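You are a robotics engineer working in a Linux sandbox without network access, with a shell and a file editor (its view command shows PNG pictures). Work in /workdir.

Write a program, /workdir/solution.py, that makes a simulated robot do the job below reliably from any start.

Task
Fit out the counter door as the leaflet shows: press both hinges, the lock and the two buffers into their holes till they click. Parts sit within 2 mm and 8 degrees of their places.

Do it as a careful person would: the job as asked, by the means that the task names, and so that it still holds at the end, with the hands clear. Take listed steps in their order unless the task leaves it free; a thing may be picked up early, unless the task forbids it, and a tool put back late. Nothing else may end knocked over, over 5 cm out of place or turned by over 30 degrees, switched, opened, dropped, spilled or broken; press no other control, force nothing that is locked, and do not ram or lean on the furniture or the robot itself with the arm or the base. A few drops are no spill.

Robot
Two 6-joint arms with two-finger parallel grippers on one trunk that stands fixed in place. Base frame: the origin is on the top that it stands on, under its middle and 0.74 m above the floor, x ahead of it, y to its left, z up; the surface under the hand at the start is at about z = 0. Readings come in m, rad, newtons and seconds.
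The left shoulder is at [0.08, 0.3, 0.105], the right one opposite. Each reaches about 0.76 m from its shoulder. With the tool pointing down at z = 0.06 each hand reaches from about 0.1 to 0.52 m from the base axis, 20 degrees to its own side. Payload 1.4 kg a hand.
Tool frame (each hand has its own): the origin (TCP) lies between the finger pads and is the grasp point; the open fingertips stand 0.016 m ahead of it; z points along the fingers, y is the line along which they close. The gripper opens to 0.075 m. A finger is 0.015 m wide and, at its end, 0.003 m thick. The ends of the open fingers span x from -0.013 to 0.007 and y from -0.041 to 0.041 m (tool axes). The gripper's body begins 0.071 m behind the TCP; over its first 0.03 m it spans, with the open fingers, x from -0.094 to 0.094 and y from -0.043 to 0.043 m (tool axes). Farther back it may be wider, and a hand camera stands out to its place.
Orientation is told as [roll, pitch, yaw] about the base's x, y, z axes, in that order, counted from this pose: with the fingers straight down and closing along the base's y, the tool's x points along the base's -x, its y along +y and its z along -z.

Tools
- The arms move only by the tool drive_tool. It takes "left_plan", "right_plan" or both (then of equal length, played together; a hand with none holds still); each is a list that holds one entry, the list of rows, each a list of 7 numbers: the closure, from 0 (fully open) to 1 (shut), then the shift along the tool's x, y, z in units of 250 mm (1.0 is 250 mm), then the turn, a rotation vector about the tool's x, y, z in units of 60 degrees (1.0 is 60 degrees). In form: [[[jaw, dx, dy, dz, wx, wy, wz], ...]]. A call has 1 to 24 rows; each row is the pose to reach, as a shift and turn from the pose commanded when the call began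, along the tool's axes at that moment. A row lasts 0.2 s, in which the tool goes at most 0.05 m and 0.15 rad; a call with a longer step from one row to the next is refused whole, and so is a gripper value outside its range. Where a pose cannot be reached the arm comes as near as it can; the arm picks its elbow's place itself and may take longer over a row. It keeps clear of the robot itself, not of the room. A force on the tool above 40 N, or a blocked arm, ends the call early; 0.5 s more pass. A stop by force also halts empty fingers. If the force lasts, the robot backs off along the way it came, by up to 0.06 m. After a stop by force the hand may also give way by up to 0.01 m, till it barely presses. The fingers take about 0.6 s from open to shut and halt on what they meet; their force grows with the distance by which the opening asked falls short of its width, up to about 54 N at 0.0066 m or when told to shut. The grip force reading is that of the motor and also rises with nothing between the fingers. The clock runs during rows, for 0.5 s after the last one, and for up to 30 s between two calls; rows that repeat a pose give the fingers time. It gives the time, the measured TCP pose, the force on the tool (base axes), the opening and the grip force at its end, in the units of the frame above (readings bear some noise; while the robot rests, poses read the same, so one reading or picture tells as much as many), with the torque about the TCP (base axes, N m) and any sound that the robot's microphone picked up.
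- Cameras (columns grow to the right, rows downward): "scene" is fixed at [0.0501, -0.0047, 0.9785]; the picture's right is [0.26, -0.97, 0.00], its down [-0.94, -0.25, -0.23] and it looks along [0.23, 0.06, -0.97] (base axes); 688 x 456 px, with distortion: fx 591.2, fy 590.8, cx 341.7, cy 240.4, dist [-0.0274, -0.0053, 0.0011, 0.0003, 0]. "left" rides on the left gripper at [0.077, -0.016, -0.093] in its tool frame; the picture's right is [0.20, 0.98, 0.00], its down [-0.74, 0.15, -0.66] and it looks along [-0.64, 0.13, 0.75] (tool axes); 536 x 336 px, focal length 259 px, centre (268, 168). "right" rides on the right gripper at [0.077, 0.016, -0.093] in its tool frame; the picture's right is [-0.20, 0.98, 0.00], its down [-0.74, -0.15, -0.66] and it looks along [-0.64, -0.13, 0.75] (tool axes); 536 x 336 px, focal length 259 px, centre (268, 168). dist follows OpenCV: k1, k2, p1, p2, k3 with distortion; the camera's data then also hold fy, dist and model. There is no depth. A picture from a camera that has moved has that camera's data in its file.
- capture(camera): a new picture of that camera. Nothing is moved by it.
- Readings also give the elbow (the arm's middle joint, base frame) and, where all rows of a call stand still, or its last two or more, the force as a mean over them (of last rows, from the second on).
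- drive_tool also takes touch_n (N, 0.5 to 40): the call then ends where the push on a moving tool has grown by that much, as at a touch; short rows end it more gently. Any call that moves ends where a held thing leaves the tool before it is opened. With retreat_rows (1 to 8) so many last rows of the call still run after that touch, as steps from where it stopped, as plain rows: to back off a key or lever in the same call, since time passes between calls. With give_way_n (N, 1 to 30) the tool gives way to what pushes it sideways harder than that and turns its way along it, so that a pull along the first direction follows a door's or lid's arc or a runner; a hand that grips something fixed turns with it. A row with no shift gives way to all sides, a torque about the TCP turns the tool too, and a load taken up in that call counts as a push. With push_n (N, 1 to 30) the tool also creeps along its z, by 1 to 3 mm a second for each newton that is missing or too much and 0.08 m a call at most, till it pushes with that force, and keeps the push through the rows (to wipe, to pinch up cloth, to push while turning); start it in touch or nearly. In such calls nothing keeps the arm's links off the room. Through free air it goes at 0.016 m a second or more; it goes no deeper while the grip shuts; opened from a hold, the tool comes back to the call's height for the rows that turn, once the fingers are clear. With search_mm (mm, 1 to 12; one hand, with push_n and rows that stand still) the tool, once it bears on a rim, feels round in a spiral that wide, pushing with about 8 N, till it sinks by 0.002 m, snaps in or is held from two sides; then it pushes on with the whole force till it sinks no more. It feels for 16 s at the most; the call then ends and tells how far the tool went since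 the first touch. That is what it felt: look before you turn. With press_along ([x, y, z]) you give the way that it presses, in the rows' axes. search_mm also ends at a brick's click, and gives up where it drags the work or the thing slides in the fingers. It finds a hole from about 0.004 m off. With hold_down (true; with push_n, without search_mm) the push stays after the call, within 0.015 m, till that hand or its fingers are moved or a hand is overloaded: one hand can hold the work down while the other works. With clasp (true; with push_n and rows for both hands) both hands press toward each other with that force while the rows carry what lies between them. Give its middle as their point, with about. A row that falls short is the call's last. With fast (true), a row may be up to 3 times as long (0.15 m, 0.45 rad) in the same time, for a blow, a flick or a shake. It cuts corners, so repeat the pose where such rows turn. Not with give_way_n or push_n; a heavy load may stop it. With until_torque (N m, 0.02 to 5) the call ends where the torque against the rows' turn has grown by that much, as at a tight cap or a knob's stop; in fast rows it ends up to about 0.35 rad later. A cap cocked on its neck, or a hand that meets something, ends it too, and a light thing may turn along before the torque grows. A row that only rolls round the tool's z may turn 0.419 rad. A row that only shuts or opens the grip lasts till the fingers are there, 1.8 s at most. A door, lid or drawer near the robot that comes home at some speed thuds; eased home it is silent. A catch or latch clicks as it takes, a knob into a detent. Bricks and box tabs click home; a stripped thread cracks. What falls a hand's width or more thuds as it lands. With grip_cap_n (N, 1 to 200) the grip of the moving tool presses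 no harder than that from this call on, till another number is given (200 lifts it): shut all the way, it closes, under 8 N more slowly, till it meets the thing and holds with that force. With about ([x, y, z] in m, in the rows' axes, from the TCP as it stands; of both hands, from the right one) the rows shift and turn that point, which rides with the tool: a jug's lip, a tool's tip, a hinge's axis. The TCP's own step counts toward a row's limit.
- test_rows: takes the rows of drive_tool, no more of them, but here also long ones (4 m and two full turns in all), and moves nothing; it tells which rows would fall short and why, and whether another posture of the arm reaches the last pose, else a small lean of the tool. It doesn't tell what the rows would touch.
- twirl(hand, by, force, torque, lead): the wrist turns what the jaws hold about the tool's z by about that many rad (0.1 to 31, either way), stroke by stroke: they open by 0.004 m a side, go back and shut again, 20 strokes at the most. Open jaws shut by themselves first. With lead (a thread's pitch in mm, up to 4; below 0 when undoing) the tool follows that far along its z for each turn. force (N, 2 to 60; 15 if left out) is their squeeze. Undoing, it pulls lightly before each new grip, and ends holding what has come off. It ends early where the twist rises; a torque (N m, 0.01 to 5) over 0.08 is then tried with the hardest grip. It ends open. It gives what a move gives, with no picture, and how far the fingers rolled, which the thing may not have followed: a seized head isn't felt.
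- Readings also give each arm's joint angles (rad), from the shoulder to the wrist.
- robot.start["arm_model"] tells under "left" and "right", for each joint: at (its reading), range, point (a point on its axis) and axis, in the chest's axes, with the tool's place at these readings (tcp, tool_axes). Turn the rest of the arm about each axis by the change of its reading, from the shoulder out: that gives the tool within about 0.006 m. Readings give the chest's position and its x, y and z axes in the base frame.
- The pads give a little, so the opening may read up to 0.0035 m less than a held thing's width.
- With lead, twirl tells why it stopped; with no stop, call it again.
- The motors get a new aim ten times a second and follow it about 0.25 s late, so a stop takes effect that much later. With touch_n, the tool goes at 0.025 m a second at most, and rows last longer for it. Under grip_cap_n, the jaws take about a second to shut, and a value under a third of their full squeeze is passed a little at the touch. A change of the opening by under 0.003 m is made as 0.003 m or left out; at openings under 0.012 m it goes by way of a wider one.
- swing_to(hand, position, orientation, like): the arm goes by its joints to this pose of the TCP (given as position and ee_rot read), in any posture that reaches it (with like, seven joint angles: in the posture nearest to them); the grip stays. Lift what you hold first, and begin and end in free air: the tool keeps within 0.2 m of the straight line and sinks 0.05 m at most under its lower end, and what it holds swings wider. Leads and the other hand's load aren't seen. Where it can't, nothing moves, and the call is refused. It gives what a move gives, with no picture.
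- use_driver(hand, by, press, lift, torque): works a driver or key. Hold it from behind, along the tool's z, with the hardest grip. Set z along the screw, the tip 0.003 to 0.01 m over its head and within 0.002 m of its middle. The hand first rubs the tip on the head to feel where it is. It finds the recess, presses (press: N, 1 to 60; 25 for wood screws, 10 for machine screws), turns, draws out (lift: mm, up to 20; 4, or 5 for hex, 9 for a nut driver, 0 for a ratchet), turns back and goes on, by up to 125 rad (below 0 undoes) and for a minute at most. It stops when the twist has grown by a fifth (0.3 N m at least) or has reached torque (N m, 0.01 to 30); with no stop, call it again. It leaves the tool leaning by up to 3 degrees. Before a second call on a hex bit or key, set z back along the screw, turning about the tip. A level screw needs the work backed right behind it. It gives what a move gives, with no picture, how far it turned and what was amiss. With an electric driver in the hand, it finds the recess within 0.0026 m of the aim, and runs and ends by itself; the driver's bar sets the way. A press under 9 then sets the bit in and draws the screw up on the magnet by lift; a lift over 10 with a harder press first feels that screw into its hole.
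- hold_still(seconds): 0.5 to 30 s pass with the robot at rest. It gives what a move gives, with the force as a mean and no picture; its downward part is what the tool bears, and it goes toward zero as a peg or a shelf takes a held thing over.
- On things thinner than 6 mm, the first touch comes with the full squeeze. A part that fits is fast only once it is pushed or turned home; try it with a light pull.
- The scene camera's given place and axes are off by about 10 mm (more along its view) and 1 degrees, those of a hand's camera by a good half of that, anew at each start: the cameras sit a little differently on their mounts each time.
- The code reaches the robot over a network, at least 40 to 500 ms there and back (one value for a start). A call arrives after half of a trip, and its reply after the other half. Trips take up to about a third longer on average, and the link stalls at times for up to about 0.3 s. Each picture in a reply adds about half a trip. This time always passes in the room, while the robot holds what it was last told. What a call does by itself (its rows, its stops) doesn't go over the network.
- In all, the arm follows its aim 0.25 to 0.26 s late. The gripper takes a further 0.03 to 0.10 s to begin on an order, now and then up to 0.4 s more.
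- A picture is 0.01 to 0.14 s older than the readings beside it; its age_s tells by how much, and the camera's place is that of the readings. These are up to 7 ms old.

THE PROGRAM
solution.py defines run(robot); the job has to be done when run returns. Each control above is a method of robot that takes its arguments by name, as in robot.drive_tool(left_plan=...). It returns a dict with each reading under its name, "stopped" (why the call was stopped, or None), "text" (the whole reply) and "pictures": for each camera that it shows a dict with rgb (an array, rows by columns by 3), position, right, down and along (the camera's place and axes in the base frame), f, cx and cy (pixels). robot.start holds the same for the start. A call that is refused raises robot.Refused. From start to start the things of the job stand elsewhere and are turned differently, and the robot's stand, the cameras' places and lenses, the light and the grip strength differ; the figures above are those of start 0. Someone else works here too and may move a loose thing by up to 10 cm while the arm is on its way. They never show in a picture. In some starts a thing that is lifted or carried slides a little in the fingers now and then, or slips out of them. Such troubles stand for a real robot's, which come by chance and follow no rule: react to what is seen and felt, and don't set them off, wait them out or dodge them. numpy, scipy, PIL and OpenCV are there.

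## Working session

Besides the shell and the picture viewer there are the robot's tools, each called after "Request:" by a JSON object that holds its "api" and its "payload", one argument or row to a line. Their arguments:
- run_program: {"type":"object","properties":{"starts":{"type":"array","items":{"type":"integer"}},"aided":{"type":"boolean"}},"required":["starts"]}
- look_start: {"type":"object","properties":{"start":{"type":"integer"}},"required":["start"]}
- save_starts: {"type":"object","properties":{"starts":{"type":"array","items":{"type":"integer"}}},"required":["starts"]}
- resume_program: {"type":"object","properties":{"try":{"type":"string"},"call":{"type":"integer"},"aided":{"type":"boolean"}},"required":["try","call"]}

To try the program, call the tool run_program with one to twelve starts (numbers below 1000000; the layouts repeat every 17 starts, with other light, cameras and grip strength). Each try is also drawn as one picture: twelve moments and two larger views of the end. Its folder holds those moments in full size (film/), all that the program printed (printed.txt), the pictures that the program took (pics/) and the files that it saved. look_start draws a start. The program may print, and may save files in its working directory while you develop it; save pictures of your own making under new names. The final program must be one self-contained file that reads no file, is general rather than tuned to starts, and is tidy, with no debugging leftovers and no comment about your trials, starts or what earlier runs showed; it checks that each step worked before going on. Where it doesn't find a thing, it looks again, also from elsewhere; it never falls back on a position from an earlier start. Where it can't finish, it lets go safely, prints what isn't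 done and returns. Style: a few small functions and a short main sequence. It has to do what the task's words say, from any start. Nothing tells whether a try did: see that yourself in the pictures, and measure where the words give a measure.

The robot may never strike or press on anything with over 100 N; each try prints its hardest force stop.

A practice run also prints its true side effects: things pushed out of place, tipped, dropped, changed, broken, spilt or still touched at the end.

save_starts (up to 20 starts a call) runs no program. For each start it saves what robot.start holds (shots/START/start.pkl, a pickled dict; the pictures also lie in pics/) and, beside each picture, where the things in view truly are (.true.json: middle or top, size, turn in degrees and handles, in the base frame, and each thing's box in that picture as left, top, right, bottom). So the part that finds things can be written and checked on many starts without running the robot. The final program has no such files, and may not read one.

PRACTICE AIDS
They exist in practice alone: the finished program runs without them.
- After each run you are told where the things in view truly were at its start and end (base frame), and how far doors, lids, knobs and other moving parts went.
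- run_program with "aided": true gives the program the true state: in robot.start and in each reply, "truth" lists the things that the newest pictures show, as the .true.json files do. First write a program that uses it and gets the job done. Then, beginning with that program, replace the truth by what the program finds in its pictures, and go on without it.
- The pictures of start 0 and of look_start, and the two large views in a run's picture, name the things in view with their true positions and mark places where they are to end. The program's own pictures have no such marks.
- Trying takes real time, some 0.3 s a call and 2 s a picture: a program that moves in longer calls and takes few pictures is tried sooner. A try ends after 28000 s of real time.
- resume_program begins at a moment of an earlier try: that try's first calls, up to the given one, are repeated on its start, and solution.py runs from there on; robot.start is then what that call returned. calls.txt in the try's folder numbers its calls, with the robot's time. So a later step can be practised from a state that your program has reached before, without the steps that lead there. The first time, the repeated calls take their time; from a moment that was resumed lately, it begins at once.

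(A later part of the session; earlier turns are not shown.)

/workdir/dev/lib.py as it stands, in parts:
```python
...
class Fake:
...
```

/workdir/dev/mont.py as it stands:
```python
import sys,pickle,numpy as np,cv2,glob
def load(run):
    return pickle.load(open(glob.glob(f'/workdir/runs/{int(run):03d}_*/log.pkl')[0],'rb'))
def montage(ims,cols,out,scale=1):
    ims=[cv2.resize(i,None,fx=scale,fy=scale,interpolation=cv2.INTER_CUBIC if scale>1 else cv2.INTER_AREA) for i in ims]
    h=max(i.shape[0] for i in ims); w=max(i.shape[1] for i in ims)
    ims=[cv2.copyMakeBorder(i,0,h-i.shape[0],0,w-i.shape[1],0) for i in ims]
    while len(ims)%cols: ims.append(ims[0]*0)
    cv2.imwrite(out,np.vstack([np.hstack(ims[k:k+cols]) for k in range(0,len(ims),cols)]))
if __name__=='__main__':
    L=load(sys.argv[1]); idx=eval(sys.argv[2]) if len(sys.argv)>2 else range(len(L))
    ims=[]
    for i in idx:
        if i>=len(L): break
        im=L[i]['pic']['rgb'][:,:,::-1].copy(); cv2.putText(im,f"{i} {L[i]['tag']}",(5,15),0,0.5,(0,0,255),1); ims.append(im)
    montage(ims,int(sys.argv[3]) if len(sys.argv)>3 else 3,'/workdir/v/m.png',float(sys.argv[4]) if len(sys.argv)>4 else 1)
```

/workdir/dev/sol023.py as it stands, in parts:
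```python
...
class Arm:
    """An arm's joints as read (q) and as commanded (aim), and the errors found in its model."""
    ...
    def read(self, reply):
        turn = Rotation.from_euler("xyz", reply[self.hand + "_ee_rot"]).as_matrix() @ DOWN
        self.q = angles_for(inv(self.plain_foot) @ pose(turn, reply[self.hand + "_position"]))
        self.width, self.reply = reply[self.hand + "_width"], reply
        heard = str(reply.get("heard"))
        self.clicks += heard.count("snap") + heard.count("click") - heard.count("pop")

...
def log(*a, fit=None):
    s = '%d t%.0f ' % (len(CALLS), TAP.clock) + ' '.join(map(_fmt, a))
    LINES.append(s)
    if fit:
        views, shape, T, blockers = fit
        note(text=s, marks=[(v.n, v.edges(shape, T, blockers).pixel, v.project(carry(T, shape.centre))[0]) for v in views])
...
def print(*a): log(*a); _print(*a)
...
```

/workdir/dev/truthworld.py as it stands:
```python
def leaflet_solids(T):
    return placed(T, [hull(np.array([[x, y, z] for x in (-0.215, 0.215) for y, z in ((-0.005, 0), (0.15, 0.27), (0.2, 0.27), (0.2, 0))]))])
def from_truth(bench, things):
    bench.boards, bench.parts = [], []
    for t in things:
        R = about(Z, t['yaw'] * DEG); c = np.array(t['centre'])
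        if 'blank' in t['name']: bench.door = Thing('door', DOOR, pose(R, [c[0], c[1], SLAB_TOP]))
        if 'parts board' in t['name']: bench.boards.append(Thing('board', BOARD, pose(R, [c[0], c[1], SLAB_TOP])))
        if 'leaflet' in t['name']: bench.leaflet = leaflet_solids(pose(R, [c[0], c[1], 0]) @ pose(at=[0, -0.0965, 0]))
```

```bash
cd /workdir/runs; grep -n -B22 -A12 "Taking a new grip" 023_start62/log.txt | cut -c1-200; echo; echo == 64; cut -c1-170 023_start64/log.txt | grep -vE "peak|stage" | head -60
```

```text
78-284 t782    bear 8 [-0.   0.9  0.7 -0.1  1.3 -0.1] [-0.8, -1.5, 3.3] [176.7  42.1  34.9]
79-284 t782    sunk [  0.7  -1.  -15.7]
80-286 t788    bear 8 [-0.   1.8  0.9 -0.6  1.4 -0. ] [1.2, -0.1, 6.8] [176.2  42.7  34.7]
81-287 t793    bear 15 [-0.   3.7  1.7 -1.   2.9  0.1] [-0.5, -1.2, 12.8] [176.1  42.3  33.5]
82-288 t798     !  snap
83-288 t798    bear 22 [-0.1  5.2  2.8 -1.5  4.1 -0.2] [0.1, -0.4, 19.1] [175.4  42.2  31.2]
84-289 t799   firm [ 0.4  0.3 -0.1 -0.   1.6 -1.2] F[0.1, -0.4, 19.1] heard: snap
85-302 t826   home? (np.float64(0.5998100263600421), np.float32(411.77753))
86-302 t826 plan buffer
87-302 t826 pick buffer right cost 17.6 tilts -44 45 0.030
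88-312 t862   there [-0.2 -0.1  0.3 -0.   2.9 -0.2] [1.1, 0.7, -0.3]
89-316 t867   in hand 0 [0.702 0.081 0.583] [ 0.  -0.  -0.  -0.9 -0.2 -0.8] 0.0142
90-320 t880   in hand 0 [0.718 0.278 0.644] [ 0.  -0.  -0.  -0.9 -0.2 -0.8] 0.0142
91-320 t880   door 0.81 43 [-0.803  0.397  0.001]
92-320 t880   fit [-0.8 -0.4  0.1  0.9 -3.5 30.8]
93-322 t881 REFUSED swing_to it found no way there; nothing moved
94-324 t882 REFUSED swing_to it found no way there; nothing moved
95-324 t882   gauge [  1.9   2.6 -21. ] 1 [0.3, -1.1, 1.5]
96-326 t883 REFUSED swing_to it found no way there; nothing moved
97-327 t883   in hand 2 [0.071 0.205 0.583] [ -0.   44.7  -0.  -12.1   0.  -11.2] 0.0142
98-327 t883   door 0.81 41 [-1.5  1.   0. ]
99-327 t883   fit [-45.6   0.4  -0.7   2.   -8.   23.3]
100:327 t883 Taking a new grip: a pose was out of reach
101-327 t883 Trying again: there is no good place for the buffer
102-329 t884 REFUSED swing_to it found no way there; nothing moved
103-341 t907    stage 0.13 [184.2 -98.7  28. ] tilt 180
104-341 t907    stage 0.13 [184.2 -98.7  28. ] tilt 180
105-341 t907   inspect buffer [ 0.184 -0.099  0.028] tilt 180 0.13 [ 0.1  0.1  0.1 64.6 63.9 59.4]
106-354 t937   peak buffer [ 0.14  -0.092  0.01 ] 0.61
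107-354 t937   peak buffer [ 0.268 -0.172  0.028] 0.48
108-354 t937   peak buffer [ 0.024 -0.052  0.01 ] 0.31
109-364 t956    stage 0.87 [136.9 -92.7   8.1] tilt 90
110-364 t956   inspect buffer [ 0.137 -0.093  0.008] tilt 90 0.87 [ 0.8  0.8  0.8 52.2 57.4 51.9]
111-364 t956 plan buffer
112-364 t956 pick buffer left cost 18.8 tilts -30 60 0.030

== 64
116 t285   inspect hinge [0.354 0.31  0.046] tilt 0 0.65 [  0.5   0.6   0.6 206.  214.4 141.1]
129 t327   inspect hinge [ 0.358 -0.245  0.046] tilt 0 0.67 [  0.6   0.6   0.6 163.8 165.8 205.3]
138 t360   inspect lock [ 0.276 -0.208  0.016] tilt 0 0.56 [  0.5   0.5   0.5 150.2 153.3 117.6]
151 t398   inspect buffer [0.211 0.356 0.008] tilt 90 0.76 [ 0.6  0.6  0.6 58.2 64.3 45.7]
164 t433   inspect buffer [ 0.264 -0.265  0.019] tilt 0 0.81 [ 0.7  0.7  0.7 64.6 64.4 60.7]
164 t433 plan hinge
164 t433 pick hinge right cost 2.0 tilts -15 -15 0.032
168 t443   see part 0.65 [ 1.  -0.1 -0. ]
169 t447   there [ 0.445  0.066 -0.298 -0.715 -0.727 -0.094] [-0.4, -1.2, 1.5]
173 t452   in hand 0 [0.509 0.434 0.52 ] [-0.02   0.     0.003  0.252  0.218  0.216] 0.0172
176 t459   in hand 0 [0.414 0.307 0.433] [-0.006  0.006 -0.005  0.193  0.187  0.167] 0.0172
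176 t459   door 0.76 194 [1.3 1.2 0.2]
176 t459   fit [ 0.6  0.  -0.2 -1.1  3.3 27.7]
180 t480   gauge [ 0.036 -0.513  0.641] 5 [-0.8, -1.3, 2.8]
182 t482   in hand 0 [0.441 0.429 0.466] [ 0.023 -0.003 -0.002  0.21  -0.038  0.182] 0.0172
182 t482   door 0.76 157 [1.  1.4 0.3]
182 t482   fit [ 0.  -0.1 -0.1  1.8 13.  15.4]
186 t504   hop [-1.7 -1.2 -0.2] [-0.3, -0.9, 3.5]
189 t506   in hand 0 [0.437 0.367 0.484] [ 0.03   0.013 -0.006  0.118 -0.078  0.098] 0.0172
189 t506   door 0.76 159 [0.7 1.4 0.2]
189 t506   fit [ 0.  -0.1  0.2  2.9  1.9 15.9]
193 t528   hop [ 0.9 -1.4 -7.7] [0.0, -0.8, -0.6]
194 t533    bear 8 [0.  1.  1.1 1.2 0.2 0.1] [1.1, -0.1, 5.5] [168.7 -54.5  62.5]
194 t533    sunk [  0.5  -1.5 -10.6]
196 t539    bear 8 [-0.   1.3  1.2  1.   0.1 -0.1] [-0.6, 0.2, 7.4] [168.6 -54.6  62.2]
197 t545    bear 15 [-0.2  2.9  2.2  2.1  0.2  0.1] [-0.3, -2.6, 13.7] [167.3 -54.9  60.9]
198 t550     !  snap
198 t550    bear 22 [ 0.   3.6  4.1  2.6  0.3 -0.1] [1.5, 1.3, 19.9] [167.5 -55.1  59.6]
199 t551   firm [-0.3  0.5 -0.  -1.8 -0.9  0.1] F[1.5, 1.3, 19.9] heard: snap
210 t572   home? (np.float64(0.4326609463033333), np.float32(573.96985))
210 t572 plan hinge
210 t572 pick hinge left cost 3.0 tilts -15 -15 0.032
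216 t585   see part 0.64 [0.047 0.179 0.798]
220 t605   there [-0.4  0.2 -0.1  0.1  1.1  0.7] [0.2, -0.2, 0.8]
224 t611   in hand 0 [0.484 0.192 0.507] [ 0.029 -0.014 -0.057 -0.538 -0.018 -0.439] 0.0172
228 t619   in hand 0 [0.479 0.175 0.491] [ 0.021 -0.014 -0.04  -0.649  0.006 -0.534] 0.0172
228 t619   door 0.70 75 [ 0.7 -1.4 -0. ]
228 t619   fit [-0.2 -0.5 -0.1  2.  -2.9 29.1]
232 t641   gauge [-0.056  0.124  0.191] 5 [-0.8, 1.2, 1.5]
234 t643   in hand 0 [0.496 0.271 0.501] [-0.014 -0.009 -0.012 -0.056  0.209 -0.035] 0.0172
234 t643   door 0.82 54 [ 1.8 -2.2  0.1]
234 t643   fit [ -0.1   0.2   0.4   1.1 -13.3  12.5]
238 t664   hop [-0.9  0.2 -9.7] [0.8, 0.0, -0.2]
239 t670    bear 8 [ 0.   2.6  0.5  1.5 -0.3  0.1] [-1.0, 1.8, 6.0] [354.3 -19.4  60.8]
239 t670    sunk [ -1.5  -0.5 -11.4]
241 t676    bear 8 [-0.   2.6  0.6  1.4 -0.1  0. ] [-0.9, 1.2, 6.0] [354.4 -18.7  60.8]
242 t681    bear 15 [ 0.   4.9  1.5  2.6 -0.2 -0.1] [-0.8, 0.7, 12.6] [353.5 -18.1  59.3]
243 t686     !  snap
243 t686    bear 22 [ 0.   6.5  3.4  3.4 -0.5  0.1] [-1.4, 1.0, 19.5] [353.3 -18.6  56.6]
244 t687   firm [ 1.6  0.5  0.4 -0.8  2.8 -0.6] F[-1.4, 1.0, 19.5] heard: snap
258 t720   home? (np.float64(0.3740189131156968), np.float32(512.8686))
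258 t720 plan lock
258 t720 pick lock right cost 10.6 tilts -15 -15 0.053
262 t729   see part 0.43 [ 0.466 -0.044  0.8  ]
264 t737   there [-0.1  0.  -0.2 -0.2  0.5  1.1] [1.4, 0.8, -0.4]
268 t742   in hand 0 [0.391 0.165 0.496] [ 0.003 -0.011 -0.012  0.223 -0.121  0.189] 0.0392
268 t742   lay [0.178 0.038 0.035] tilt 0
271 t748   in hand 0 [0.422 0.139 0.521] [-0.001  0.006  0.002 -0.766 -0.072 -0.641] 0.0392
272 t752     ! stopped in row 8 (right hand): the force on the tool changed by as much as was asked; the commanded pose now lies on the row's line, as far along as the to
288 t783   inspect lock [0.179 0.032 0.033] tilt 0 0.54 [  0.5   0.5   0.3 140.4 124.  151.5]
```

```bash
cd /workdir/runs; echo == 80; grep -vE "peak|bear|door 0|fit \[" 023_start80/log.txt | cut -c1-170 | head -90; echo == 71; grep -vE "peak|bear|door 0|fit \[" 023_start71/log.txt | cut -c1-170 | head -40
```

```text
== 80
119 t296    stage 0.64 [630.1 276.9   9.5] tilt 106
119 t296   inspect hinge [0.63  0.277 0.01 ] tilt 106 0.64 [  0.6   0.5   0.5 189.3 178.4 177.6]
130 t337    stage 0.43 [ 214.4 -188.1   17.6] tilt 91
130 t337    stage 0.68 [ 215.2 -188.7   17.7] tilt 91
130 t337   inspect hinge [ 0.215 -0.189  0.018] tilt 91 0.68 [  0.5   0.6   0.6 201.8 172.8 155.4]
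140 t385    stage 0.73 [134.8 -72.   16.2] tilt 1
140 t385   inspect lock [ 0.135 -0.072  0.016] tilt 0 0.73 [  0.7   0.6   0.7 125.8 129.8 118.6]
152 t414    stage 0.84 [556.6 344.   10. ] tilt 180
152 t414   inspect buffer [0.557 0.344 0.01 ] tilt 180 0.84 [ 0.7  0.8  0.7 42.1 65.2 42.3]
164 t444    stage 0.78 [ 54.3 -74.3  10.2] tilt 179
164 t444   inspect buffer [ 0.054 -0.074  0.01 ] tilt 179 0.78 [ 0.7  0.7  0.5 56.1 44.  26.4]
164 t444 plan hinge
164 t444 pick hinge left cost 16.5 tilts -46 45 0.032
172 t472   see part 0.47 [-1.  -0.2 -4.9]
176 t492   there [ 0.  -1.2  0.2 -5.  -0.7  0.1] [-0.8, 0.2, 1.8]
176 t492 Trying again: the fingers did not get round the hinge
191 t526    stage 0.37 [ 214.1 -184.4   35.3] tilt 92
191 t526    stage 0.69 [ 215.1 -187.8   17.2] tilt 92
191 t526   inspect hinge [ 0.215 -0.188  0.017] tilt 92 0.69 [  0.6   0.6   0.5 187.2 184.4 177.9]
191 t526 plan hinge
191 t526 pick hinge left cost 18.9 tilts -32 60 0.032
198 t570   see part 0.65 [-1.5  0.5 -2.8]
202 t589   there [-0.2 -0.4 -0.  -2.1  0.8 -1. ] [0.0, 0.1, -0.1]
206 t595   in hand 0 [0.478 0.209 0.575] [-0.032  0.014 -0.016 -0.683  0.313 -0.57 ] 0.0173
206 t595   lay [0.318 0.07  0.031] tilt 0
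210 t603   in hand 0 [0.533 0.533 0.609] [-0.   0.1 -0.  -0.9  0.2 -0.8] 0.0173
223 t631    stage 0.70 [317.5  72.5  57. ] tilt 1
223 t631   inspect hinge [0.318 0.072 0.057] tilt 0 0.7 [  0.6   0.6   0.6 208.7 165.2 164.3]
223 t631 plan hinge
223 t631 pick hinge left cost 1.9 tilts -15 -15 0.032
227 t648   see part 0.62 [-0.184 -0.348 -0.005]
229 t658   there [ 0.045  0.118 -0.146  0.38   0.174 -0.303] [1.0, -0.6, 0.8]
233 t664   in hand 0 [0.539 0.378 0.552] [ 0.018 -0.015  0.006 -0.151 -0.061 -0.11 ] 0.0143
236 t668   in hand 0 [0.599 0.322 0.606] [ 0.018  0.013  0.003 -0.287 -0.066 -0.236] 0.0143
239 t685   gauge [ 0.153 -0.055 -0.229] 5 [-1.3, 1.6, 5.1]
241 t687   in hand 0 [0.546 0.336 0.547] [ 0.012  0.015  0.005 -0.012 -0.034 -0.018] 0.0143
245 t708   hop [-1.5 -0.6 -4.9] [0.7, 1.4, -0.5]
246 t714    sunk [ -1.2   0.2 -10.4]
250 t730     !  snap
251 t731   firm [-0.1  0.3 -0.1 -1.1 -1.2  0.5] F[0.6, -0.9, 20.3] heard: snap
262 t752   home? (np.float64(0.5362820638102123), np.float32(532.7948))
262 t752 plan hinge
262 t752 pick hinge left cost 37.5 tilts -37 73 0.027
266 t762   see part 0.52 [ 0.7  1.3 -2.8]
270 t784   there [-0.4 -0.1  0.4 -2.3  1.2 -2.1] [-3.9, -0.2, -0.7]
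274 t789   in hand 0 [0.129 0.104 0.424] [-0.  -0.  -0.  -1.2  0.  -1. ] 0.0173
274 t789   lay [0.26  0.083 0.037] tilt 107
277 t795   in hand 0 [0.11  0.115 0.294] [ 0.  -0.  -0.  -1.1 -0.1 -0.9] 0.0173
278 t798     ! stopped in row 8 (left hand): the force on the tool changed by as much as was asked; the commanded pose now lies on the row's line, as far along as the too
291 t824    stage 0.59 [259.4 108.5  27.9] tilt 107
291 t824   inspect hinge [0.259 0.109 0.028] tilt 107 0.59 [  0.5   0.5   0.5 166.4 178.9 183.2]
291 t824 plan hinge
291 t824 pick hinge left cost 16.2 tilts -47 60 0.032
295 t833   see part 0.60 [ 0.809  0.402 -0.171]
297 t842   there [-0.269 -0.046  0.091 -0.505  0.203 -0.037] [0.1, -0.2, -0.6]
301 t848   in hand 0 [0.528 0.246 0.655] [ 0.002  0.029  0.008 -0.088  0.027 -0.071] 0.0173
301 t848   lay [0.32  0.33  0.013] tilt 0
305 t857   in hand 0 [0.613 0.588 0.621] [-0.019  0.021 -0.006 -0.077 -0.015 -0.06 ] 0.0173
318 t884    stage 0.73 [321.7 330.1  39.4] tilt 1
318 t884   inspect hinge [0.322 0.33  0.04 ] tilt 0 0.73 [  0.7   0.7   0.7 216.1 170.  191.5]
318 t884 plan hinge
318 t884 pick hinge left cost 3.2 tilts 0 0 0.032
322 t893   see part 0.70 [-0.562  0.063 -0.013]
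326 t913   there [ 0.208 -0.134  0.031  0.088  0.591 -0.004] [1.1, -0.1, 0.2]
330 t918   in hand 0 [0.546 0.266 0.585] [-0.067  0.023 -0.019 -0.478  0.596 -0.414] 0.0173
333 t925   in hand 0 [0.592 0.346 0.597] [-0.083  0.028 -0.009 -0.353  0.603 -0.306] 0.0173
339 t957   gauge [-0.3 -0.8  1.7] 9 [1.9, -1.4, 3.8]
341 t959   in hand 0 [0.634 0.62  0.661] [-0.016 -0.006  0.001  0.05   0.048  0.056] 0.0172
345 t981   hop [-1.   2.1 -0.2] [-1.1, 1.2, 2.3]
348 t983   in hand 0 [0.625 0.587 0.671] [-0.014 -0.015  0.004  0.09   0.018  0.094] 0.0172
352 t1005   hop [ 0.2 -0.3 -8.4] [1.2, -0.4, -0.6]
353 t1010    sunk [  0.9   0.5 -11.5]
357 t1027     !  snap
358 t1028   firm [ 0.22   0.048  0.533  0.135  0.754 -0.677] F[0.0, -0.7, 18.9] heard: snap
373 t1063   home? (np.float64(0.6426949545148607), np.float32(581.349))
373 t1063 plan lock
373 t1063 pick lock left cost 3.2 tilts -15 -15 0.053
380 t1078   see part 0.61 [-1.1  0.3  0.9]
383 t1092   there [ 0.2  0.2  0.2  0.4 -0.3  1.4] [0.5, -0.4, -0.6]
387 t1097   in hand 0 [0.554 0.267 0.573] [ 0.004  0.001 -0.001 -0.072  0.224 -0.05 ] 0.0392
391 t1106   in hand 0 [0.542 0.252 0.577] [ 0.001 -0.001  0.009 -0.025  0.26  -0.005] 0.0392
394 t1122   gauge [ 0.279  0.643 -0.865] 5 [0.0, 0.9, 4.9]
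396 t1124   in hand 0 [0.596 0.232 0.599] [ 0.003 -0.017 -0.    -0.061  0.19  -0.057] 0.0392
399 t1140   hop [ 0.6 -1.  -6.9] [-1.8, 0.8, -1.3]
400 t1146    sunk [  0.4   0.5 -15.2]
404 t1162     !  snap
405 t1163   firm [ 0.2  0.   0.7 -0.2 -1.8  0.2] F[1.4, -1.2, 19.4] heard: snap
416 t1181   home? (np.float64(0.6157211602349081), np.float32(414.769))
416 t1181 plan buffer
416 t1181 pick buffer left cost 32.8 tilts -13 167 0.030
== 71
250 t654    stage 0.74 [388.6 236.2  45.4] tilt 0
250 t654   inspect hinge [0.388 0.236 0.045] tilt 0 0.74 [  0.6   0.7   0.7 173.  175.6 203.9]
261 t696    stage 0.80 [ 347.4 -268.4   45.5] tilt 0
261 t696   inspect hinge [ 0.348 -0.268  0.045] tilt 0 0.8 [  0.6   0.7   0.7 157.1 207.5 171.2]
271 t731    stage 0.70 [ 260.1 -241.3   16.5] tilt 0
271 t731   inspect lock [ 0.26  -0.241  0.016] tilt 0 0.7 [  0.6   0.6   0.6 154.8 160.1 151.7]
283 t772    stage 0.70 [279.6 307.9  10.2] tilt 179
283 t772   inspect buffer [0.28  0.308 0.01 ] tilt 179 0.7 [ 0.6  0.5  0.8 25.4 57.9 64.5]
294 t811    stage 0.83 [ 309.4 -346.1    8.1] tilt 91
294 t811   inspect buffer [ 0.309 -0.346  0.008] tilt 91 0.83 [ 0.7  0.8  0.7 58.4 55.1 52.7]
294 t811 plan hinge
294 t811 pick hinge left cost 1.9 tilts -15 -15 0.032
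300 t828   see part 0.58 [-0.386  0.214 -0.005]
302 t838   there [ 0.11  -0.007 -0.169  0.152 -0.735  0.435] [-0.4, 0.4, -0.2]
306 t843   in hand 0 [0.526 0.301 0.53 ] [-0.043  0.022  0.023 -0.161  0.291 -0.148] 0.0144
309 t849   in hand 0 [0.575 0.327 0.576] [-0.038 -0.01   0.003  0.005  0.329  0.005] 0.0144
313 t872   gauge [-0.8  0.3  1.1] 9 [-0.4, 0.2, 6.7]
315 t874   in hand 0 [0.509 0.293 0.538] [-0.009  0.009 -0.01   0.02   0.031  0.026] 0.0144
319 t897   hop [-1.5 -0.2 -7.4] [-0.7, 0.6, -1.9]
320 t902    sunk [ -0.1   0.4 -10.4]
324 t920     !  snap
325 t921   firm [-0.3 -0.4  0.5  0.1  1.   0.3] F[-0.9, -0.3, 18.6] heard: snap
337 t954   home? (np.float64(0.5377232851782082), np.float32(519.1735))
337 t954 plan hinge
337 t954 pick hinge right cost 3.2 tilts -15 -15 0.032
344 t973   see part 0.81 [-0.612 -0.112 -0.052]
346 t984   there [ 0.017  0.127  0.034  0.818 -0.575 -0.082] [0.1, 0.2, -0.2]
350 t989   in hand 0 [0.653 0.328 0.675] [-0.012  0.017  0.026  0.082 -0.003  0.052] 0.0173
354 t998   in hand 0 [0.52  0.58  0.626] [-0.  -0.   0.   1.2  0.1  1. ] 0.0173
360 t1032   gauge [-0.9 -1.2  2. ] 9 [0.8, -0.1, 1.6]
362 t1034   in hand 2 [0.347 0.192 0.609] [ 0.1 -0.2  0.  -3.9 -0.3  3.2] 0.0173
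366 t1057   hop [-1.2 -0.2 -2.1] [-0.1, -1.9, 1.4]
367 t1062    sunk [-0.4 -1.3 -3.4]
368 t1068    sunk [-1.1  0.2 -3.4]
371 t1071   in hand 0 [0.632 0.364 0.639] [-0.006  0.029  0.014 -0.051 -0.015 -0.056] 0.0173
377 t1104   gauge [-1.  -1.3  2.1] 9 [-0.2, 0.2, 3.1]
379 t1106   in hand 0 [0.503 0.376 0.613] [-0.    -0.005 -0.001 -0.059 -0.043 -0.04 ] 0.0173
383 t1129   hop [-1.3 -2.3 -0.1] [-1.2, -0.6, 1.4]
386 t1132   in hand 0 [0.535 0.392 0.625] [ 0.003 -0.007  0.006 -0.075 -0.01  -0.05 ] 0.0173
390 t1155   hop [ 0.5  0.6 -9.1] [-0.8, -1.2, -1.2]
```

```bash
cd /workdir/dev; cat calls.py; python - <<'E'
import pickle,numpy as np
L=pickle.load(open('/workdir/runs/023_start62/log.pkl','rb'))
for i in range(316,332):
    n,kw,r=L['calls'][i]
    print(i,n,{k:(np.round(v,3).tolist() if k in('position','orientation','like') else ('rows %d'%len(v[0]) if 'plan' in k else v)) for k,v in kw.items()})
    if 'refused' in r: print('   REF',r['refused']); continue
    if n!='capture': print('   ',r['right_position'],r['right_joint angles'],r['left_joint angles'],r['stopped'],'|',' | '.join(l[:400] for l in r['text'].split('\n') if not l.startswith(('left','right','chest','clock'))))
E
```

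```text
from lib import *
L=getlog(sys.argv[1],sys.argv[2]); a,b=int(sys.argv[3]),int(sys.argv[4])
for n,(name,kw,out) in enumerate(L['calls']):
    if not a<=n<b: continue
    if name=='capture': print(n,'capture',kw['camera']); continue
    h='left' if 'left_plan' in kw or kw.get('hand')=='left' else 'right'; rows=kw.get(h+'_plan',[[]])[0]
    if 'refused' in out: print(n,name,out); continue
    print(n,h[0],name[:5],len(rows),'t%.0f'%out['clock'],np.array(rows[-1])*[1,250,250,250,60,60,60] if rows else '',(np.array(out[h+'_position'])*1000).round(1),'F',out[h+'_ft_force'],'w',out[h+'_width'],{k:v for k,v in kw.items() if 'plan' not in k and k not in('press_along','position','orientation','hand')} or '',[l[:110] for l in out['text'].split('\n') if not l.startswith(('left_','right_','chest','clock','left j','right j'))] or '')
316 swing_to {'hand': 'right', 'position': [0.407, -0.272, 0.045], 'orientation': [0.04, -0.736, -1.004], 'like': [0.295, 0.15, 0.0, 2.061, 0.646, 2.26, 1.182]}
    [0.407, -0.272, 0.0443] [0.297, 0.15, 0.0, 2.061, 0.646, 2.26, 1.182] [-0.367, -0.553, 0.0, 1.236, 1.196, 1.587, -0.01] None | 
317 drive_tool {'right_plan': 'rows 24'}
    [0.2816, -0.1949, 0.157] [1.196, -0.314, 0.0, 2.489, 0.773, 2.698, -1.189] [-0.368, -0.553, 0.0, 1.234, 1.196, 1.587, -0.01] None | 
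318 drive_tool {'right_plan': 'rows 17'}
    [0.1755, -0.1013, 0.0565] [1.724, -0.075, 0.0, 2.508, 0.819, 2.318, -1.386] [-0.368, -0.553, 0.0, 1.234, 1.196, 1.587, -0.01] None | 
319 capture {'camera': 'right'}
320 drive_tool {'right_plan': 'rows 23'}
    [0.1755, -0.1014, 0.0564] [1.724, -0.075, 0.0, 2.51, 0.819, 2.318, -1.386] [-0.368, -0.553, 0.0, 1.234, 1.196, 1.587, -0.01] None | 
321 swing_to {'hand': 'right', 'position': [0.176, -0.101, 0.056], 'orientation': [-0.021, 0.752, -3.136], 'like': [1.724, -0.075, 0.0, 2.51, 0.819, 2.318, -1.386]}
   REF it found no way there; nothing moved
322 drive_tool {'right_plan': 'rows 23'}
    [0.1753, -0.1021, 0.0554] [1.726, -0.07, 0.0, 2.51, 0.819, 2.318, -1.374] [-0.368, -0.553, 0.0, 1.234, 1.196, 1.587, -0.01] None | 
323 swing_to {'hand': 'right', 'position': [0.175, -0.102, 0.055], 'orientation': [-0.025, 0.754, 3.137], 'like': [1.726, -0.07, 0.0, 2.51, 0.819, 2.318, -1.374]}
   REF it found no way there; nothing moved
324 drive_tool {'right_plan': 'rows 5'}
    [0.1753, -0.1023, 0.0555] [1.726, -0.07, 0.0, 2.51, 0.82, 2.318, -1.374] [-0.368, -0.553, 0.0, 1.234, 1.196, 1.587, -0.01] None | 
325 swing_to {'hand': 'right', 'position': [0.175, -0.102, 0.056], 'orientation': [-0.023, 0.754, 3.137], 'like': [1.726, -0.07, 0.0, 2.51, 0.82, 2.318, -1.374]}
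   REF it found no way there; nothing moved
326 capture {'camera': 'right'}
327 drive_tool {'right_plan': 'rows 8', 'touch_n': 5}
    [0.1751, -0.1012, 0.0543] [1.726, -0.07, 0.0, 2.513, 0.806, 2.318, -1.374] [-0.368, -0.553, 0.0, 1.234, 1.196, 1.587, -0.01] None | 
328 swing_to {'hand': 'right', 'position': [0.175, -0.101, 0.054], 'orientation': [-0.036, 0.752, 3.129], 'like': [1.726, -0.07, 0.0, 2.513, 0.806, 2.318, -1.374]}
   REF it found no way there; nothing moved
329 drive_tool {'right_plan': 'rows 4'}
    [0.1752, -0.1012, 0.0541] [1.726, -0.07, 0.0, 2.513, 0.805, 2.318, -1.375] [-0.368, -0.553, 0.0, 1.234, 1.196, 1.587, -0.01] None | 
330 drive_tool {'right_plan': 'rows 13'}
    [0.1752, -0.1035, 0.0953] [1.728, -0.175, 0.0, 2.414, 1.016, 2.318, -1.374] [-0.368, -0.553, 0.0, 1.232, 1.194, 1.587, -0.01] None | 
331 swing_to {'hand': 'right', 'position': [0.175, -0.104, 0.095], 'orientation': [-0.028, 0.754, 3.135], 'like': [1.728, -0.175, 0.0, 2.414, 1.016, 2.318, -1.374]}
    [0.1754, -0.1034, 0.095] [1.726, -0.173, 0.0, 2.416, 1.014, 2.318, -1.374] [-0.368, -0.553, 0.0, 1.232, 1.194, 1.587, -0.01] None | 
```

```bash
cd /workdir/dev; python - <<'E'
import pickle,numpy as np
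L=pickle.load(open('/workdir/runs/023_start62/log.pkl','rb'))
for i in (318,320,322,324,327,329,330):
    n,kw,r=L['calls'][i]
    print(i,[l for l in r['text'].split('\n') if len(l)>80 or not l.startswith(('left','right','chest','clock'))], np.round(np.array(kw['right_plan'][0][-1])*[1,250,250,250,60,60,60],1))
import glob
for f in sorted(glob.glob('/workdir/runs/02[0-3]*/log.pkl')):
    L=pickle.load(open(f,'rb'))
    for i,(n,kw,r) in enumerate(L['calls']):
        if 'refused' in r: print(f,i,n,r['refused'][:80])
        elif 'out of reach' in r['text']:
            h='left' if 'left_plan' in kw or kw.get('hand')=='left' else 'right'
            print(f[14:26],i,h,r[h+'_position'],r[h+'_joint angles'],[l[:260] for l in r['text'].split('\n') if 'out of reach' in l])
E
```

```text
318 [] [   1.  -158.6   32.3  -74.5    7.   -27.1  -41.3]
320 ["right hand out of reach, approached as far as the arm can: row 1 (row 1: the arm would meet the robot's body; short by 0.013 m and 0.017 rad)"] [ 1.  -0.2 -2.2 13.1 -0.1 -1.1 -0.2]
322 ["right hand out of reach, approached as far as the arm can: row 2 (row 2: the arm would meet the robot's body; short by 0.006 m and 0.017 rad)"] [  1.  -10.3   0.2  21.   -0.3  -0.9   0.1]
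324 ["right hand out of reach, approached as far as the arm can: row 1 (row 1: the arm would meet the robot's body; short by 0.003 m and 0.0 rad)"] [ 1.   6.7 -3.2 -7.8  0.7 -0.1  0.6]
327 ["right hand out of reach, approached as far as the arm can: row 2 (row 2: the arm would meet the robot's body; short by 0.007 m and 0.0 rad)"] [  1.  -13.3   1.5  14.5  -0.1   0.   -0.1]
329 [] [ 0.7  0.   0.   0.   0.  -0.   0. ]
330 [] [  0.7  34.3  -3.4 -37.1   0.7  -0.1   0.7]
020_start37/ 595 right [0.0834, 0.0116, 0.0456] [1.279, 0.066, 0.0, 2.121, 0.771, 0.918, -1.353] ["right hand out of reach, approached as far as the arm can: row 2 (row 2: the arm would meet the robot's body; short by 0.005 m and 0.035 rad)"]
020_start37/ 597 right [0.0834, 0.0112, 0.0452] [1.278, 0.056, 0.0, 2.136, 0.752, 0.915, -1.347] ["right hand out of reach, approached as far as the arm can: row 18 (row 18: the arm would meet the robot's body; short by 0.004 m and 0.017 rad)"]
020_start37/ 602 right [0.0838, 0.0105, 0.0455] [1.278, 0.059, 0.0, 2.129, 0.764, 0.916, -1.349] ["right hand out of reach, approached as far as the arm can: row 2 (row 2: the arm would meet the robot's body; short by 0.004 m and 0.017 rad)"]
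020_start37/ 604 right [0.0836, 0.0106, 0.0452] [1.278, 0.066, 0.0, 2.124, 0.77, 0.916, -1.354] ["right hand out of reach, approached as far as the arm can: row 18 (row 18: the arm would meet the robot's body; short by 0.003 m and 0.017 rad)"]
020_start37/ 609 right [0.0838, 0.0103, 0.0455] [1.278, 0.066, 0.0, 2.121, 0.777, 0.918, -1.36] ["right hand out of reach, approached as far as the arm can: row 2 (row 2: the arm would meet the robot's body; short by 0.004 m and 0.017 rad)"]
020_start37/ 615 right [0.0838, 0.01, 0.0455] [1.276, 0.066, 0.0, 2.122, 0.778, 0.915, -1.367] ["right hand out of reach, approached as far as the arm can: row 2 (row 2: the arm would meet the robot's body; short by 0.003 m and 0.017 rad)"]
020_start37/ 617 right [0.0837, 0.0098, 0.0449] [1.276, 0.066, 0.0, 2.126, 0.775, 0.913, -1.363] ["right hand out of reach, approached as far as the arm can: row 19 (row 19: the arm would meet the robot's body; short by 0.003 m and 0.017 rad)"]
020_start37/ 622 right [0.0838, 0.0097, 0.0458] [1.278, 0.065, 0.0, 2.122, 0.778, 0.916, -1.365] ["right hand out of reach, approached as far as the arm can: row 2 (row 2: the arm would meet the robot's body; short by 0.007 m and 0.035 rad)"]
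020_start37/ 624 right [0.0834, 0.0099, 0.0452] [1.276, 0.056, 0.0, 2.136, 0.763, 0.915, -1.363] ["right hand out of reach, approached as far as the arm can: row 18 (row 18: the arm would meet the robot's body; short by 0.005 m and 0.035 rad)"]
020_start37/ 630 right [0.0839, 0.0098, 0.0455] [1.276, 0.066, 0.0, 2.122, 0.78, 0.913, -1.37] ["right hand out of reach, approached as far as the arm can: row 2 (row 2: the arm would meet the robot's body; short by 0.006 m and 0.035 rad)"]
020_start37/ 638 right [0.0837, 0.0097, 0.0454] [1.271, 0.063, 0.0, 2.129, 0.771, 0.906, -1.363] ["right hand out of reach, approached as far as the arm can: row 2 (row 2: the arm would meet the robot's body; short by 0.005 m and 0.035 rad)"]
020_start37/ 640 right [0.0832, 0.0102, 0.0448] [1.272, 0.068, 0.0, 2.124, 0.775, 0.906, -1.365] ["right hand out of reach, approached as far as the arm can: row 18 (row 18: the arm would meet the robot's body; short by 0.003 m and 0.017 rad)"]
020_start37/ 645 right [0.0836, 0.0094, 0.0455] [1.272, 0.066, 0.0, 2.122, 0.782, 0.909, -1.37] ["right hand out of reach, approached as far as the arm can: row 2 (row 2: the arm would meet the robot's body; short by 0.005 m and 0.035 rad)"]
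020_start37/ 647 right [0.0833, 0.0091, 0.0455] [1.274, 0.063, 0.0, 2.128, 0.775, 0.909, -1.365] ["right hand out of reach, approached as far as the arm can: row 15 (row 15: the arm would meet the robot's body; short by 0.003 m and 0.017 rad)"]
020_start37/ 652 right [0.0835, 0.0095, 0.0457] [1.276, 0.066, 0.0, 2.122, 0.782, 0.913, -1.368] ["right hand out of reach, approached as far as the arm can: row 2 (row 2: the arm would meet the robot's body; short by 0.004 m and 0.017 rad)"]
020_start37/ 658 right [0.0832, 0.0101, 0.0458] [1.278, 0.066, 0.0, 2.122, 0.778, 0.913, -1.368] ["right hand out of reach, approached as far as the arm can: row 2 (row 2: the arm would meet the robot's body; short by 0.008 m and 0.052 rad)"]
020_start37/ 660 right [0.0828, 0.0101, 0.0452] [1.278, 0.063, 0.0, 2.129, 0.77, 0.913, -1.367] ["right hand out of reach, approached as far as the arm can: row 18 (row 18: the arm would meet the robot's body; short by 0.005 m and 0.035 rad)"]
020_start37/ 674 right [0.0807, 0.0104, 0.0455] [1.278, 0.066, 0.0, 2.126, 0.775, 0.897, -1.372] ["right hand out of reach, approached as far as the arm can: row 2 (row 2: the arm would meet the robot's body; short by 0.011 m and 0.052 rad)"]
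020_start37/ 676 right [0.0804, 0.0102, 0.0453] [1.278, 0.065, 0.0, 2.129, 0.77, 0.897, -1.37] ["right hand out of reach, approached as far as the arm can: row 10 (row 10: the arm would meet the robot's body; short by 0.003 m and 0.017 rad)"]
020_start37/ 681 right [0.0788, 0.011, 0.0458] [1.29, 0.065, 0.0, 2.124, 0.771, 0.909, -1.356] ["right hand out of reach, approached as far as the arm can: row 1 (row 1: the arm would meet the robot's body; short by 0.007 m and 0.017 rad)"]
020_start37/ 683 right [0.0784, 0.0118, 0.0458] [1.293, 0.065, 0.0, 2.126, 0.766, 0.911, -1.354] ["right hand out of reach, approached as far as the arm can: row 10 (row 10: the arm would meet the robot's body; short by 0.005 m and 0.035 rad)"]
020_start37/ 688 right [0.0789, 0.0108, 0.0462] [1.293, 0.063, 0.0, 2.124, 0.773, 0.918, -1.354] ["right hand out of reach, approached as far as the arm can: row 1 (row 1: the arm would meet the robot's body; short by 0.013 m and 0.035 rad)"]
020_start37/ 690 right [0.0785, 0.0106, 0.0456] [1.295, 0.061, 0.0, 2.126, 0.771, 0.918, -1.353] ["right hand out of reach, approached as far as the arm can: row 6 (row 6: the arm would meet the robot's body; short by 0.004 m and 0.017 rad)"]
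020_start37/ 695 right [0.0788, 0.0105, 0.0463] [1.295, 0.061, 0.0, 2.124, 0.773, 0.922, -1.351] ["right hand out of reach, approached as far as the arm can: row 1 (row 1: the arm would meet the robot's body; short by 0.006 m and 0.017 rad)"]
020_start37/ 697 right [0.0785, 0.0106, 0.0458] [1.297, 0.063, 0.0, 2.124, 0.771, 0.922, -1.351] ["right hand out of reach, approached as far as the arm can: row 10 (row 10: the arm would meet the robot's body; short by 0.005 m and 0.035 rad)"]
020_start37/ 702 right [0.0786, 0.0104, 0.0463] [1.299, 0.061, 0.0, 2.121, 0.777, 0.927, -1.349] ["right hand out of reach, approached as far as the arm can: row 1 (row 1: the arm would meet the robot's body; short by 0.014 m and 0.035 rad)"]
020_start37/ 704 right [0.0784, 0.0098, 0.0458] [1.299, 0.063, 0.0, 2.122, 0.778, 0.927, -1.349] ["right hand out of reach, approached as far as the arm can: row 6 (row 6: the arm would meet the robot's body; short by 0.004 m and 0.017 rad)"]
020_start37/ 709 right [0.0786, 0.0101, 0.0462] [1.3, 0.061, 0.0, 2.121, 0.778, 0.93, -1.347] ["right hand out of reach, approached as far as the arm can: row 1 (row 1: the arm would meet the robot's body; short by 0.01 m and 0.035 rad)"]
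020_start37/ 711 right [0.0784, 0.0096, 0.0459] [1.3, 0.059, 0.0, 2.124, 0.777, 0.93, -1.347] ["right hand out of reach, approached as far as the arm can: row 6 (row 6: the arm would meet the robot's body; short by 0.004 m and 0.017 rad)"]
020_start38/ 419 right [0.1196, -0.2181, 0.0649] [1.358, -0.127, 0.0, 2.334, 1.401, 1.585, -1.077] ["right hand out of reach, approached as far as the arm can: row 2 (row 2: the arm would meet the robot's body; short by 0.004 m and 0.052 rad)"]
020_start38/ 494 right [0.1236, -0.2246, 0.0608] [1.134, -0.075, 0.0, 2.311, 1.457, 1.466, -1.389] ["right hand out of reach, approached as far as the arm can: row 9 (row 9: the arm would meet the robot's body; short by 0.004 m and 0.087 rad)"]
020_start38/ 510 right [0.1122, -0.2168, 0.0553] [1.375, -0.229, 0.0, 2.402, 1.272, 1.616, -0.674] ["right hand out of reach, approached as far as the arm can: row 22 (row 22: the arm would meet the robot's body; short by 0.005 m and 0.017 rad)"]
020_start38/ 526 right [0.1207, -0.2209, 0.0635] [1.351, -0.138, 0.0, 2.347, 1.384, 1.599, -1.019] ["right hand out of reach, approached as far as the arm can: row 1 (row 1: the arm would meet the robot's body; short by 0.004 m and 0.052 rad)"]
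020_start38/ 837 right [0.1063, -0.2032, 0.0784] [1.389, -0.065, 0.0, 2.234, 1.436, 1.923, 0.791] ["right hand out of reach, approached as far as the arm can: row 18 (row 18: the arm would meet the robot's body; short by 0.004 m and 0.017 rad)"]
/workdir/runs/020_start38/log.pkl 838 swing_to it found no way there; nothing moved
/workdir/runs/020_start38/log.pkl 841 swing_to it found no way there; nothing moved
020_start38/ 914 left [0.1373, -0.2333, 0.0632] [1.375, 0.963, 0.0, 0.668, 1.33, 1.154, -1.792] ['left hand out of reach, approached as far as the arm can: row 3 (row 3: the arm would meet the other arm; short by 0.009 m and 0.017 rad)']
020_start38/ 947 right [0.1212, -0.2148, 0.0673] [1.339, -0.021, 0.0, 2.279, 1.459, 1.567, -1.182] ["right hand out of reach, approached as far as the arm can: row 1 (row 1: the arm would meet the robot's body; short by 0.006 m and 0.105 rad)"]
020_start42/ 459 right [0.2156, -0.3562, 0.0253] [-0.351, -0.143, 0.0, 2.368, 0.935, 1.531, -0.134] ["right hand out of reach, approached as far as the arm can: row 6 (row 6: the arm would meet the robot's body; short by 0.005 m and 0.0 rad)"]
020_start42/ 461 right [0.2156, -0.3558, 0.0253] [-0.349, -0.143, 0.0, 2.368, 0.934, 1.532, -0.134] ["right hand out of reach, approached as far as the arm can: row 2 (row 2: the arm would meet the robot's body; short by 0.005 m and 0.017 rad)"]
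020_start42/ 480 right [0.2164, -0.3577, 0.0312] [-0.353, -0.169, 0.0, 2.36, 0.948, 1.539, -0.122] ["right hand out of reach, approached as far as the arm can: row 4 (row 4: the arm would meet the robot's body; short by 0.006 m and 0.0 rad)"]
020_start42/ 482 right [0.2176, -0.358, 0.0292] [-0.351, -0.169, 0.0, 2.367, 0.934, 1.541, -0.122] ["right hand out of reach, approached as far as the arm can: row 2 (row 2: the arm would meet the robot's body; short by 0.006 m and 0.017 rad)"]
020_start42/ 500 right [0.2183, -0.355, 0.0328] [-0.335, -0.171, 0.0, 2.354, 0.953, 1.536, -0.129] ["right hand out of reach, approached as far as the arm can: row 4 (row 4: the arm would meet the robot's body; short by 0.008 m and 0.017 rad)"]
020_start42/ 502 right [0.2188, -0.3567, 0.0286] [-0.34, -0.162, 0.0, 2.363, 0.934, 1.538, -0.131] ["right hand out of reach, approached as far as the arm can: row 3 (row 3: the arm would meet the robot's body; short by 0.007 m and 0.0 rad)"]
020_start49/ 469 left [0.1351, -0.2158, 0.0547] [1.398, 0.829, 0.0, 0.946, 0.969, 1.405, -0.293] ["left hand out of reach, approached as far as the arm can: row 4 (row 4: the arm would meet the robot's body; short by 0.0 m and 0.0 rad)"]
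023_start62/ 320 right [0.1755, -0.1014, 0.0564] [1.724, -0.075, 0.0, 2.51, 0.819, 2.318, -1.386] ["right hand out of reach, approached as far as the arm can: row 1 (row 1: the arm would meet the robot's body; short by 0.013 m and 0.017 rad)"]
/workdir/runs/023_start62/log.pkl 321 swing_to it found no way there; nothing moved
023_start62/ 322 right [0.1753, -0.1021, 0.0554] [1.726, -0.07, 0.0, 2.51, 0.819, 2.318, -1.374] ["right hand out of reach, approached as far as the arm can: row 2 (row 2: the arm would meet the robot's body; short by 0.006 m and 0.017 rad)"]
/workdir/runs/023_start62/log.pkl 323 swing_to it found no way there; nothing moved
023_start62/ 324 right [0.1753, -0.1023, 0.0555] [1.726, -0.07, 0.0, 2.51, 0.82, 2.318, -1.374] ["right hand out of reach, approached as far as the arm can: row 1 (row 1: the arm would meet the robot's body; short by 0.003 m and 0.0 rad)"]
/workdir/runs/023_start62/log.pkl 325 swing_to it found no way there; nothing moved
023_start62/ 327 right [0.1751, -0.1012, 0.0543] [1.726, -0.07, 0.0, 2.513, 0.806, 2.318, -1.374] ["right hand out of reach, approached as far as the arm can: row 2 (row 2: the arm would meet the robot's body; short by 0.007 m and 0.0 rad)"]
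/workdir/runs/023_start62/log.pkl 328 swing_to it found no way there; nothing moved
```

```bash
cd /workdir/dev; sed -n 20,60p lib.py; cat > t54.py <<'E'
from lib import *
rows=[]
for f in sorted(glob.glob('/workdir/runs/0[12][0-9]*/log.pkl')):
    if int(f[14:17])<18: continue
    L=pickle.load(open(f,'rb'))
    fake=Fake(); fake.start=L['start']; arms={h:Arm(fake,h) for h in('left','right')}
    for i,(n,kw,r) in enumerate(L['calls']):
        if n!='drive_tool' or 'refused' in r: continue
        h='left' if 'left_plan' in kw else 'right'; a=arms[h]; a.read(r)
        rows.append((f[14:25],i,h,a.q,"robot's body" in r['text'],r[h+'_width']))
pickle.dump(rows,open('/tmp/rows.pkl','wb'))
print(len(rows))
E
timeout 550 python t54.py
```

```text
    class Refused(Exception): pass
def getlog(run,start=None):
    f=glob.glob(f'/workdir/runs/{int(run):03d}_start{"*" if start is None else start}/log.pkl')[0]
    L=pickle.load(open(f,'rb'))
    for c in L['calls']:
        for p in c[2].get('pictures',{}).values(): p['rgb']=cv2.imdecode(p['rgb'],1)
    return L
class Replay(Fake):
    def __init__(s,L): s.L=L; s.start=L['start']; s.n=0
    def __getattr__(s,name):
        def call(**kw):
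            if s.n>=len(s.L['calls']): raise EOFError
            c=s.L['calls'][s.n]; s.n+=1
            assert c[0]==name,(s.n,c[0],name)
            if 'refused' in c[2]: raise s.Refused(c[2]['refused'])
            return c[2]
        return call
def views_of(L):
    """bench + all hand views of a log (uncalibrated)"""
    r=Replay(L); b=Bench(r); V=[]; b.scene=[]; last={}
    for n,(name,kw,out) in enumerate(L['calls']):
        if name=='capture':
            if kw['camera']=='scene': r.n=n; b.scene.append(b.overview()); continue
            arm=b.arms[kw['camera']=='right']; r.n=n; v=b.snap(arm); v.n=n; v.q_read=getattr(arm,'q_read',arm.q); v.last=last.get(arm.hand); V.append(v)
        elif 'left_position' in out:
            for arm in b.arms:
                q=arm.q; arm.read(out); arm.q_read=arm.q
                if name=='swing_to' and kw['hand']==arm.hand: arm.aim=angles_for(inv(arm.plain_foot)@pose(Rotation.from_euler('xyz',kw['orientation']).as_matrix()@DOWN,kw['position']))
                if arm.hand+'_plan' in kw:
                    row=np.array(kw[arm.hand+'_plan'][0][-1]); arm.opening=OPEN*(1-row[0])
                    arm.aim=arm.q if out['stopped'] else angles_for(inv(arm.plain_foot)@arm.plain(arm.aim)@twist(np.r_[row[4:]*60*DEG,row[1:4]*.25]))
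                if arm.hand+'_plan' in kw: last[arm.hand]=arm.q-q
    return b,V
def plot(series,title='',size=(300,260),line=False):
    im=np.full((size[1],size[0],3),255,'u1'); A=np.vstack([np.c_[x,y] for x,y in series]); lo,hi=A.min(0),A.max(0); hi=hi+1e-9
    f=lambda p:((p-lo)/(hi-lo)*[size[0]-40,-(size[1]-50)]+[20,size[1]-22]).astype(int)
    o=f(np.zeros(2)); cv2.line(im,(int(np.clip(o[0],-9,9999)),0),(int(np.clip(o[0],-9,9999)),size[1]),(200,)*3); cv2.line(im,(0,int(np.clip(o[1],-9,9999))),(size[0],int(np.clip(o[1],-9,9999))),(200,)*3)
    for k,(x,y) in enumerate(series):
        c=[(0,0,255),(0,160,0),(255,0,0),(200,0,200),(0,160,200),(160,160,0)][k%6]; P=f(np.c_[x,y])
        for p in P: cv2.circle(im,tuple(map(int,p)),2,c,-1)
        if line: cv2.polylines(im,[P.astype('i4')],False,c)
12012
```

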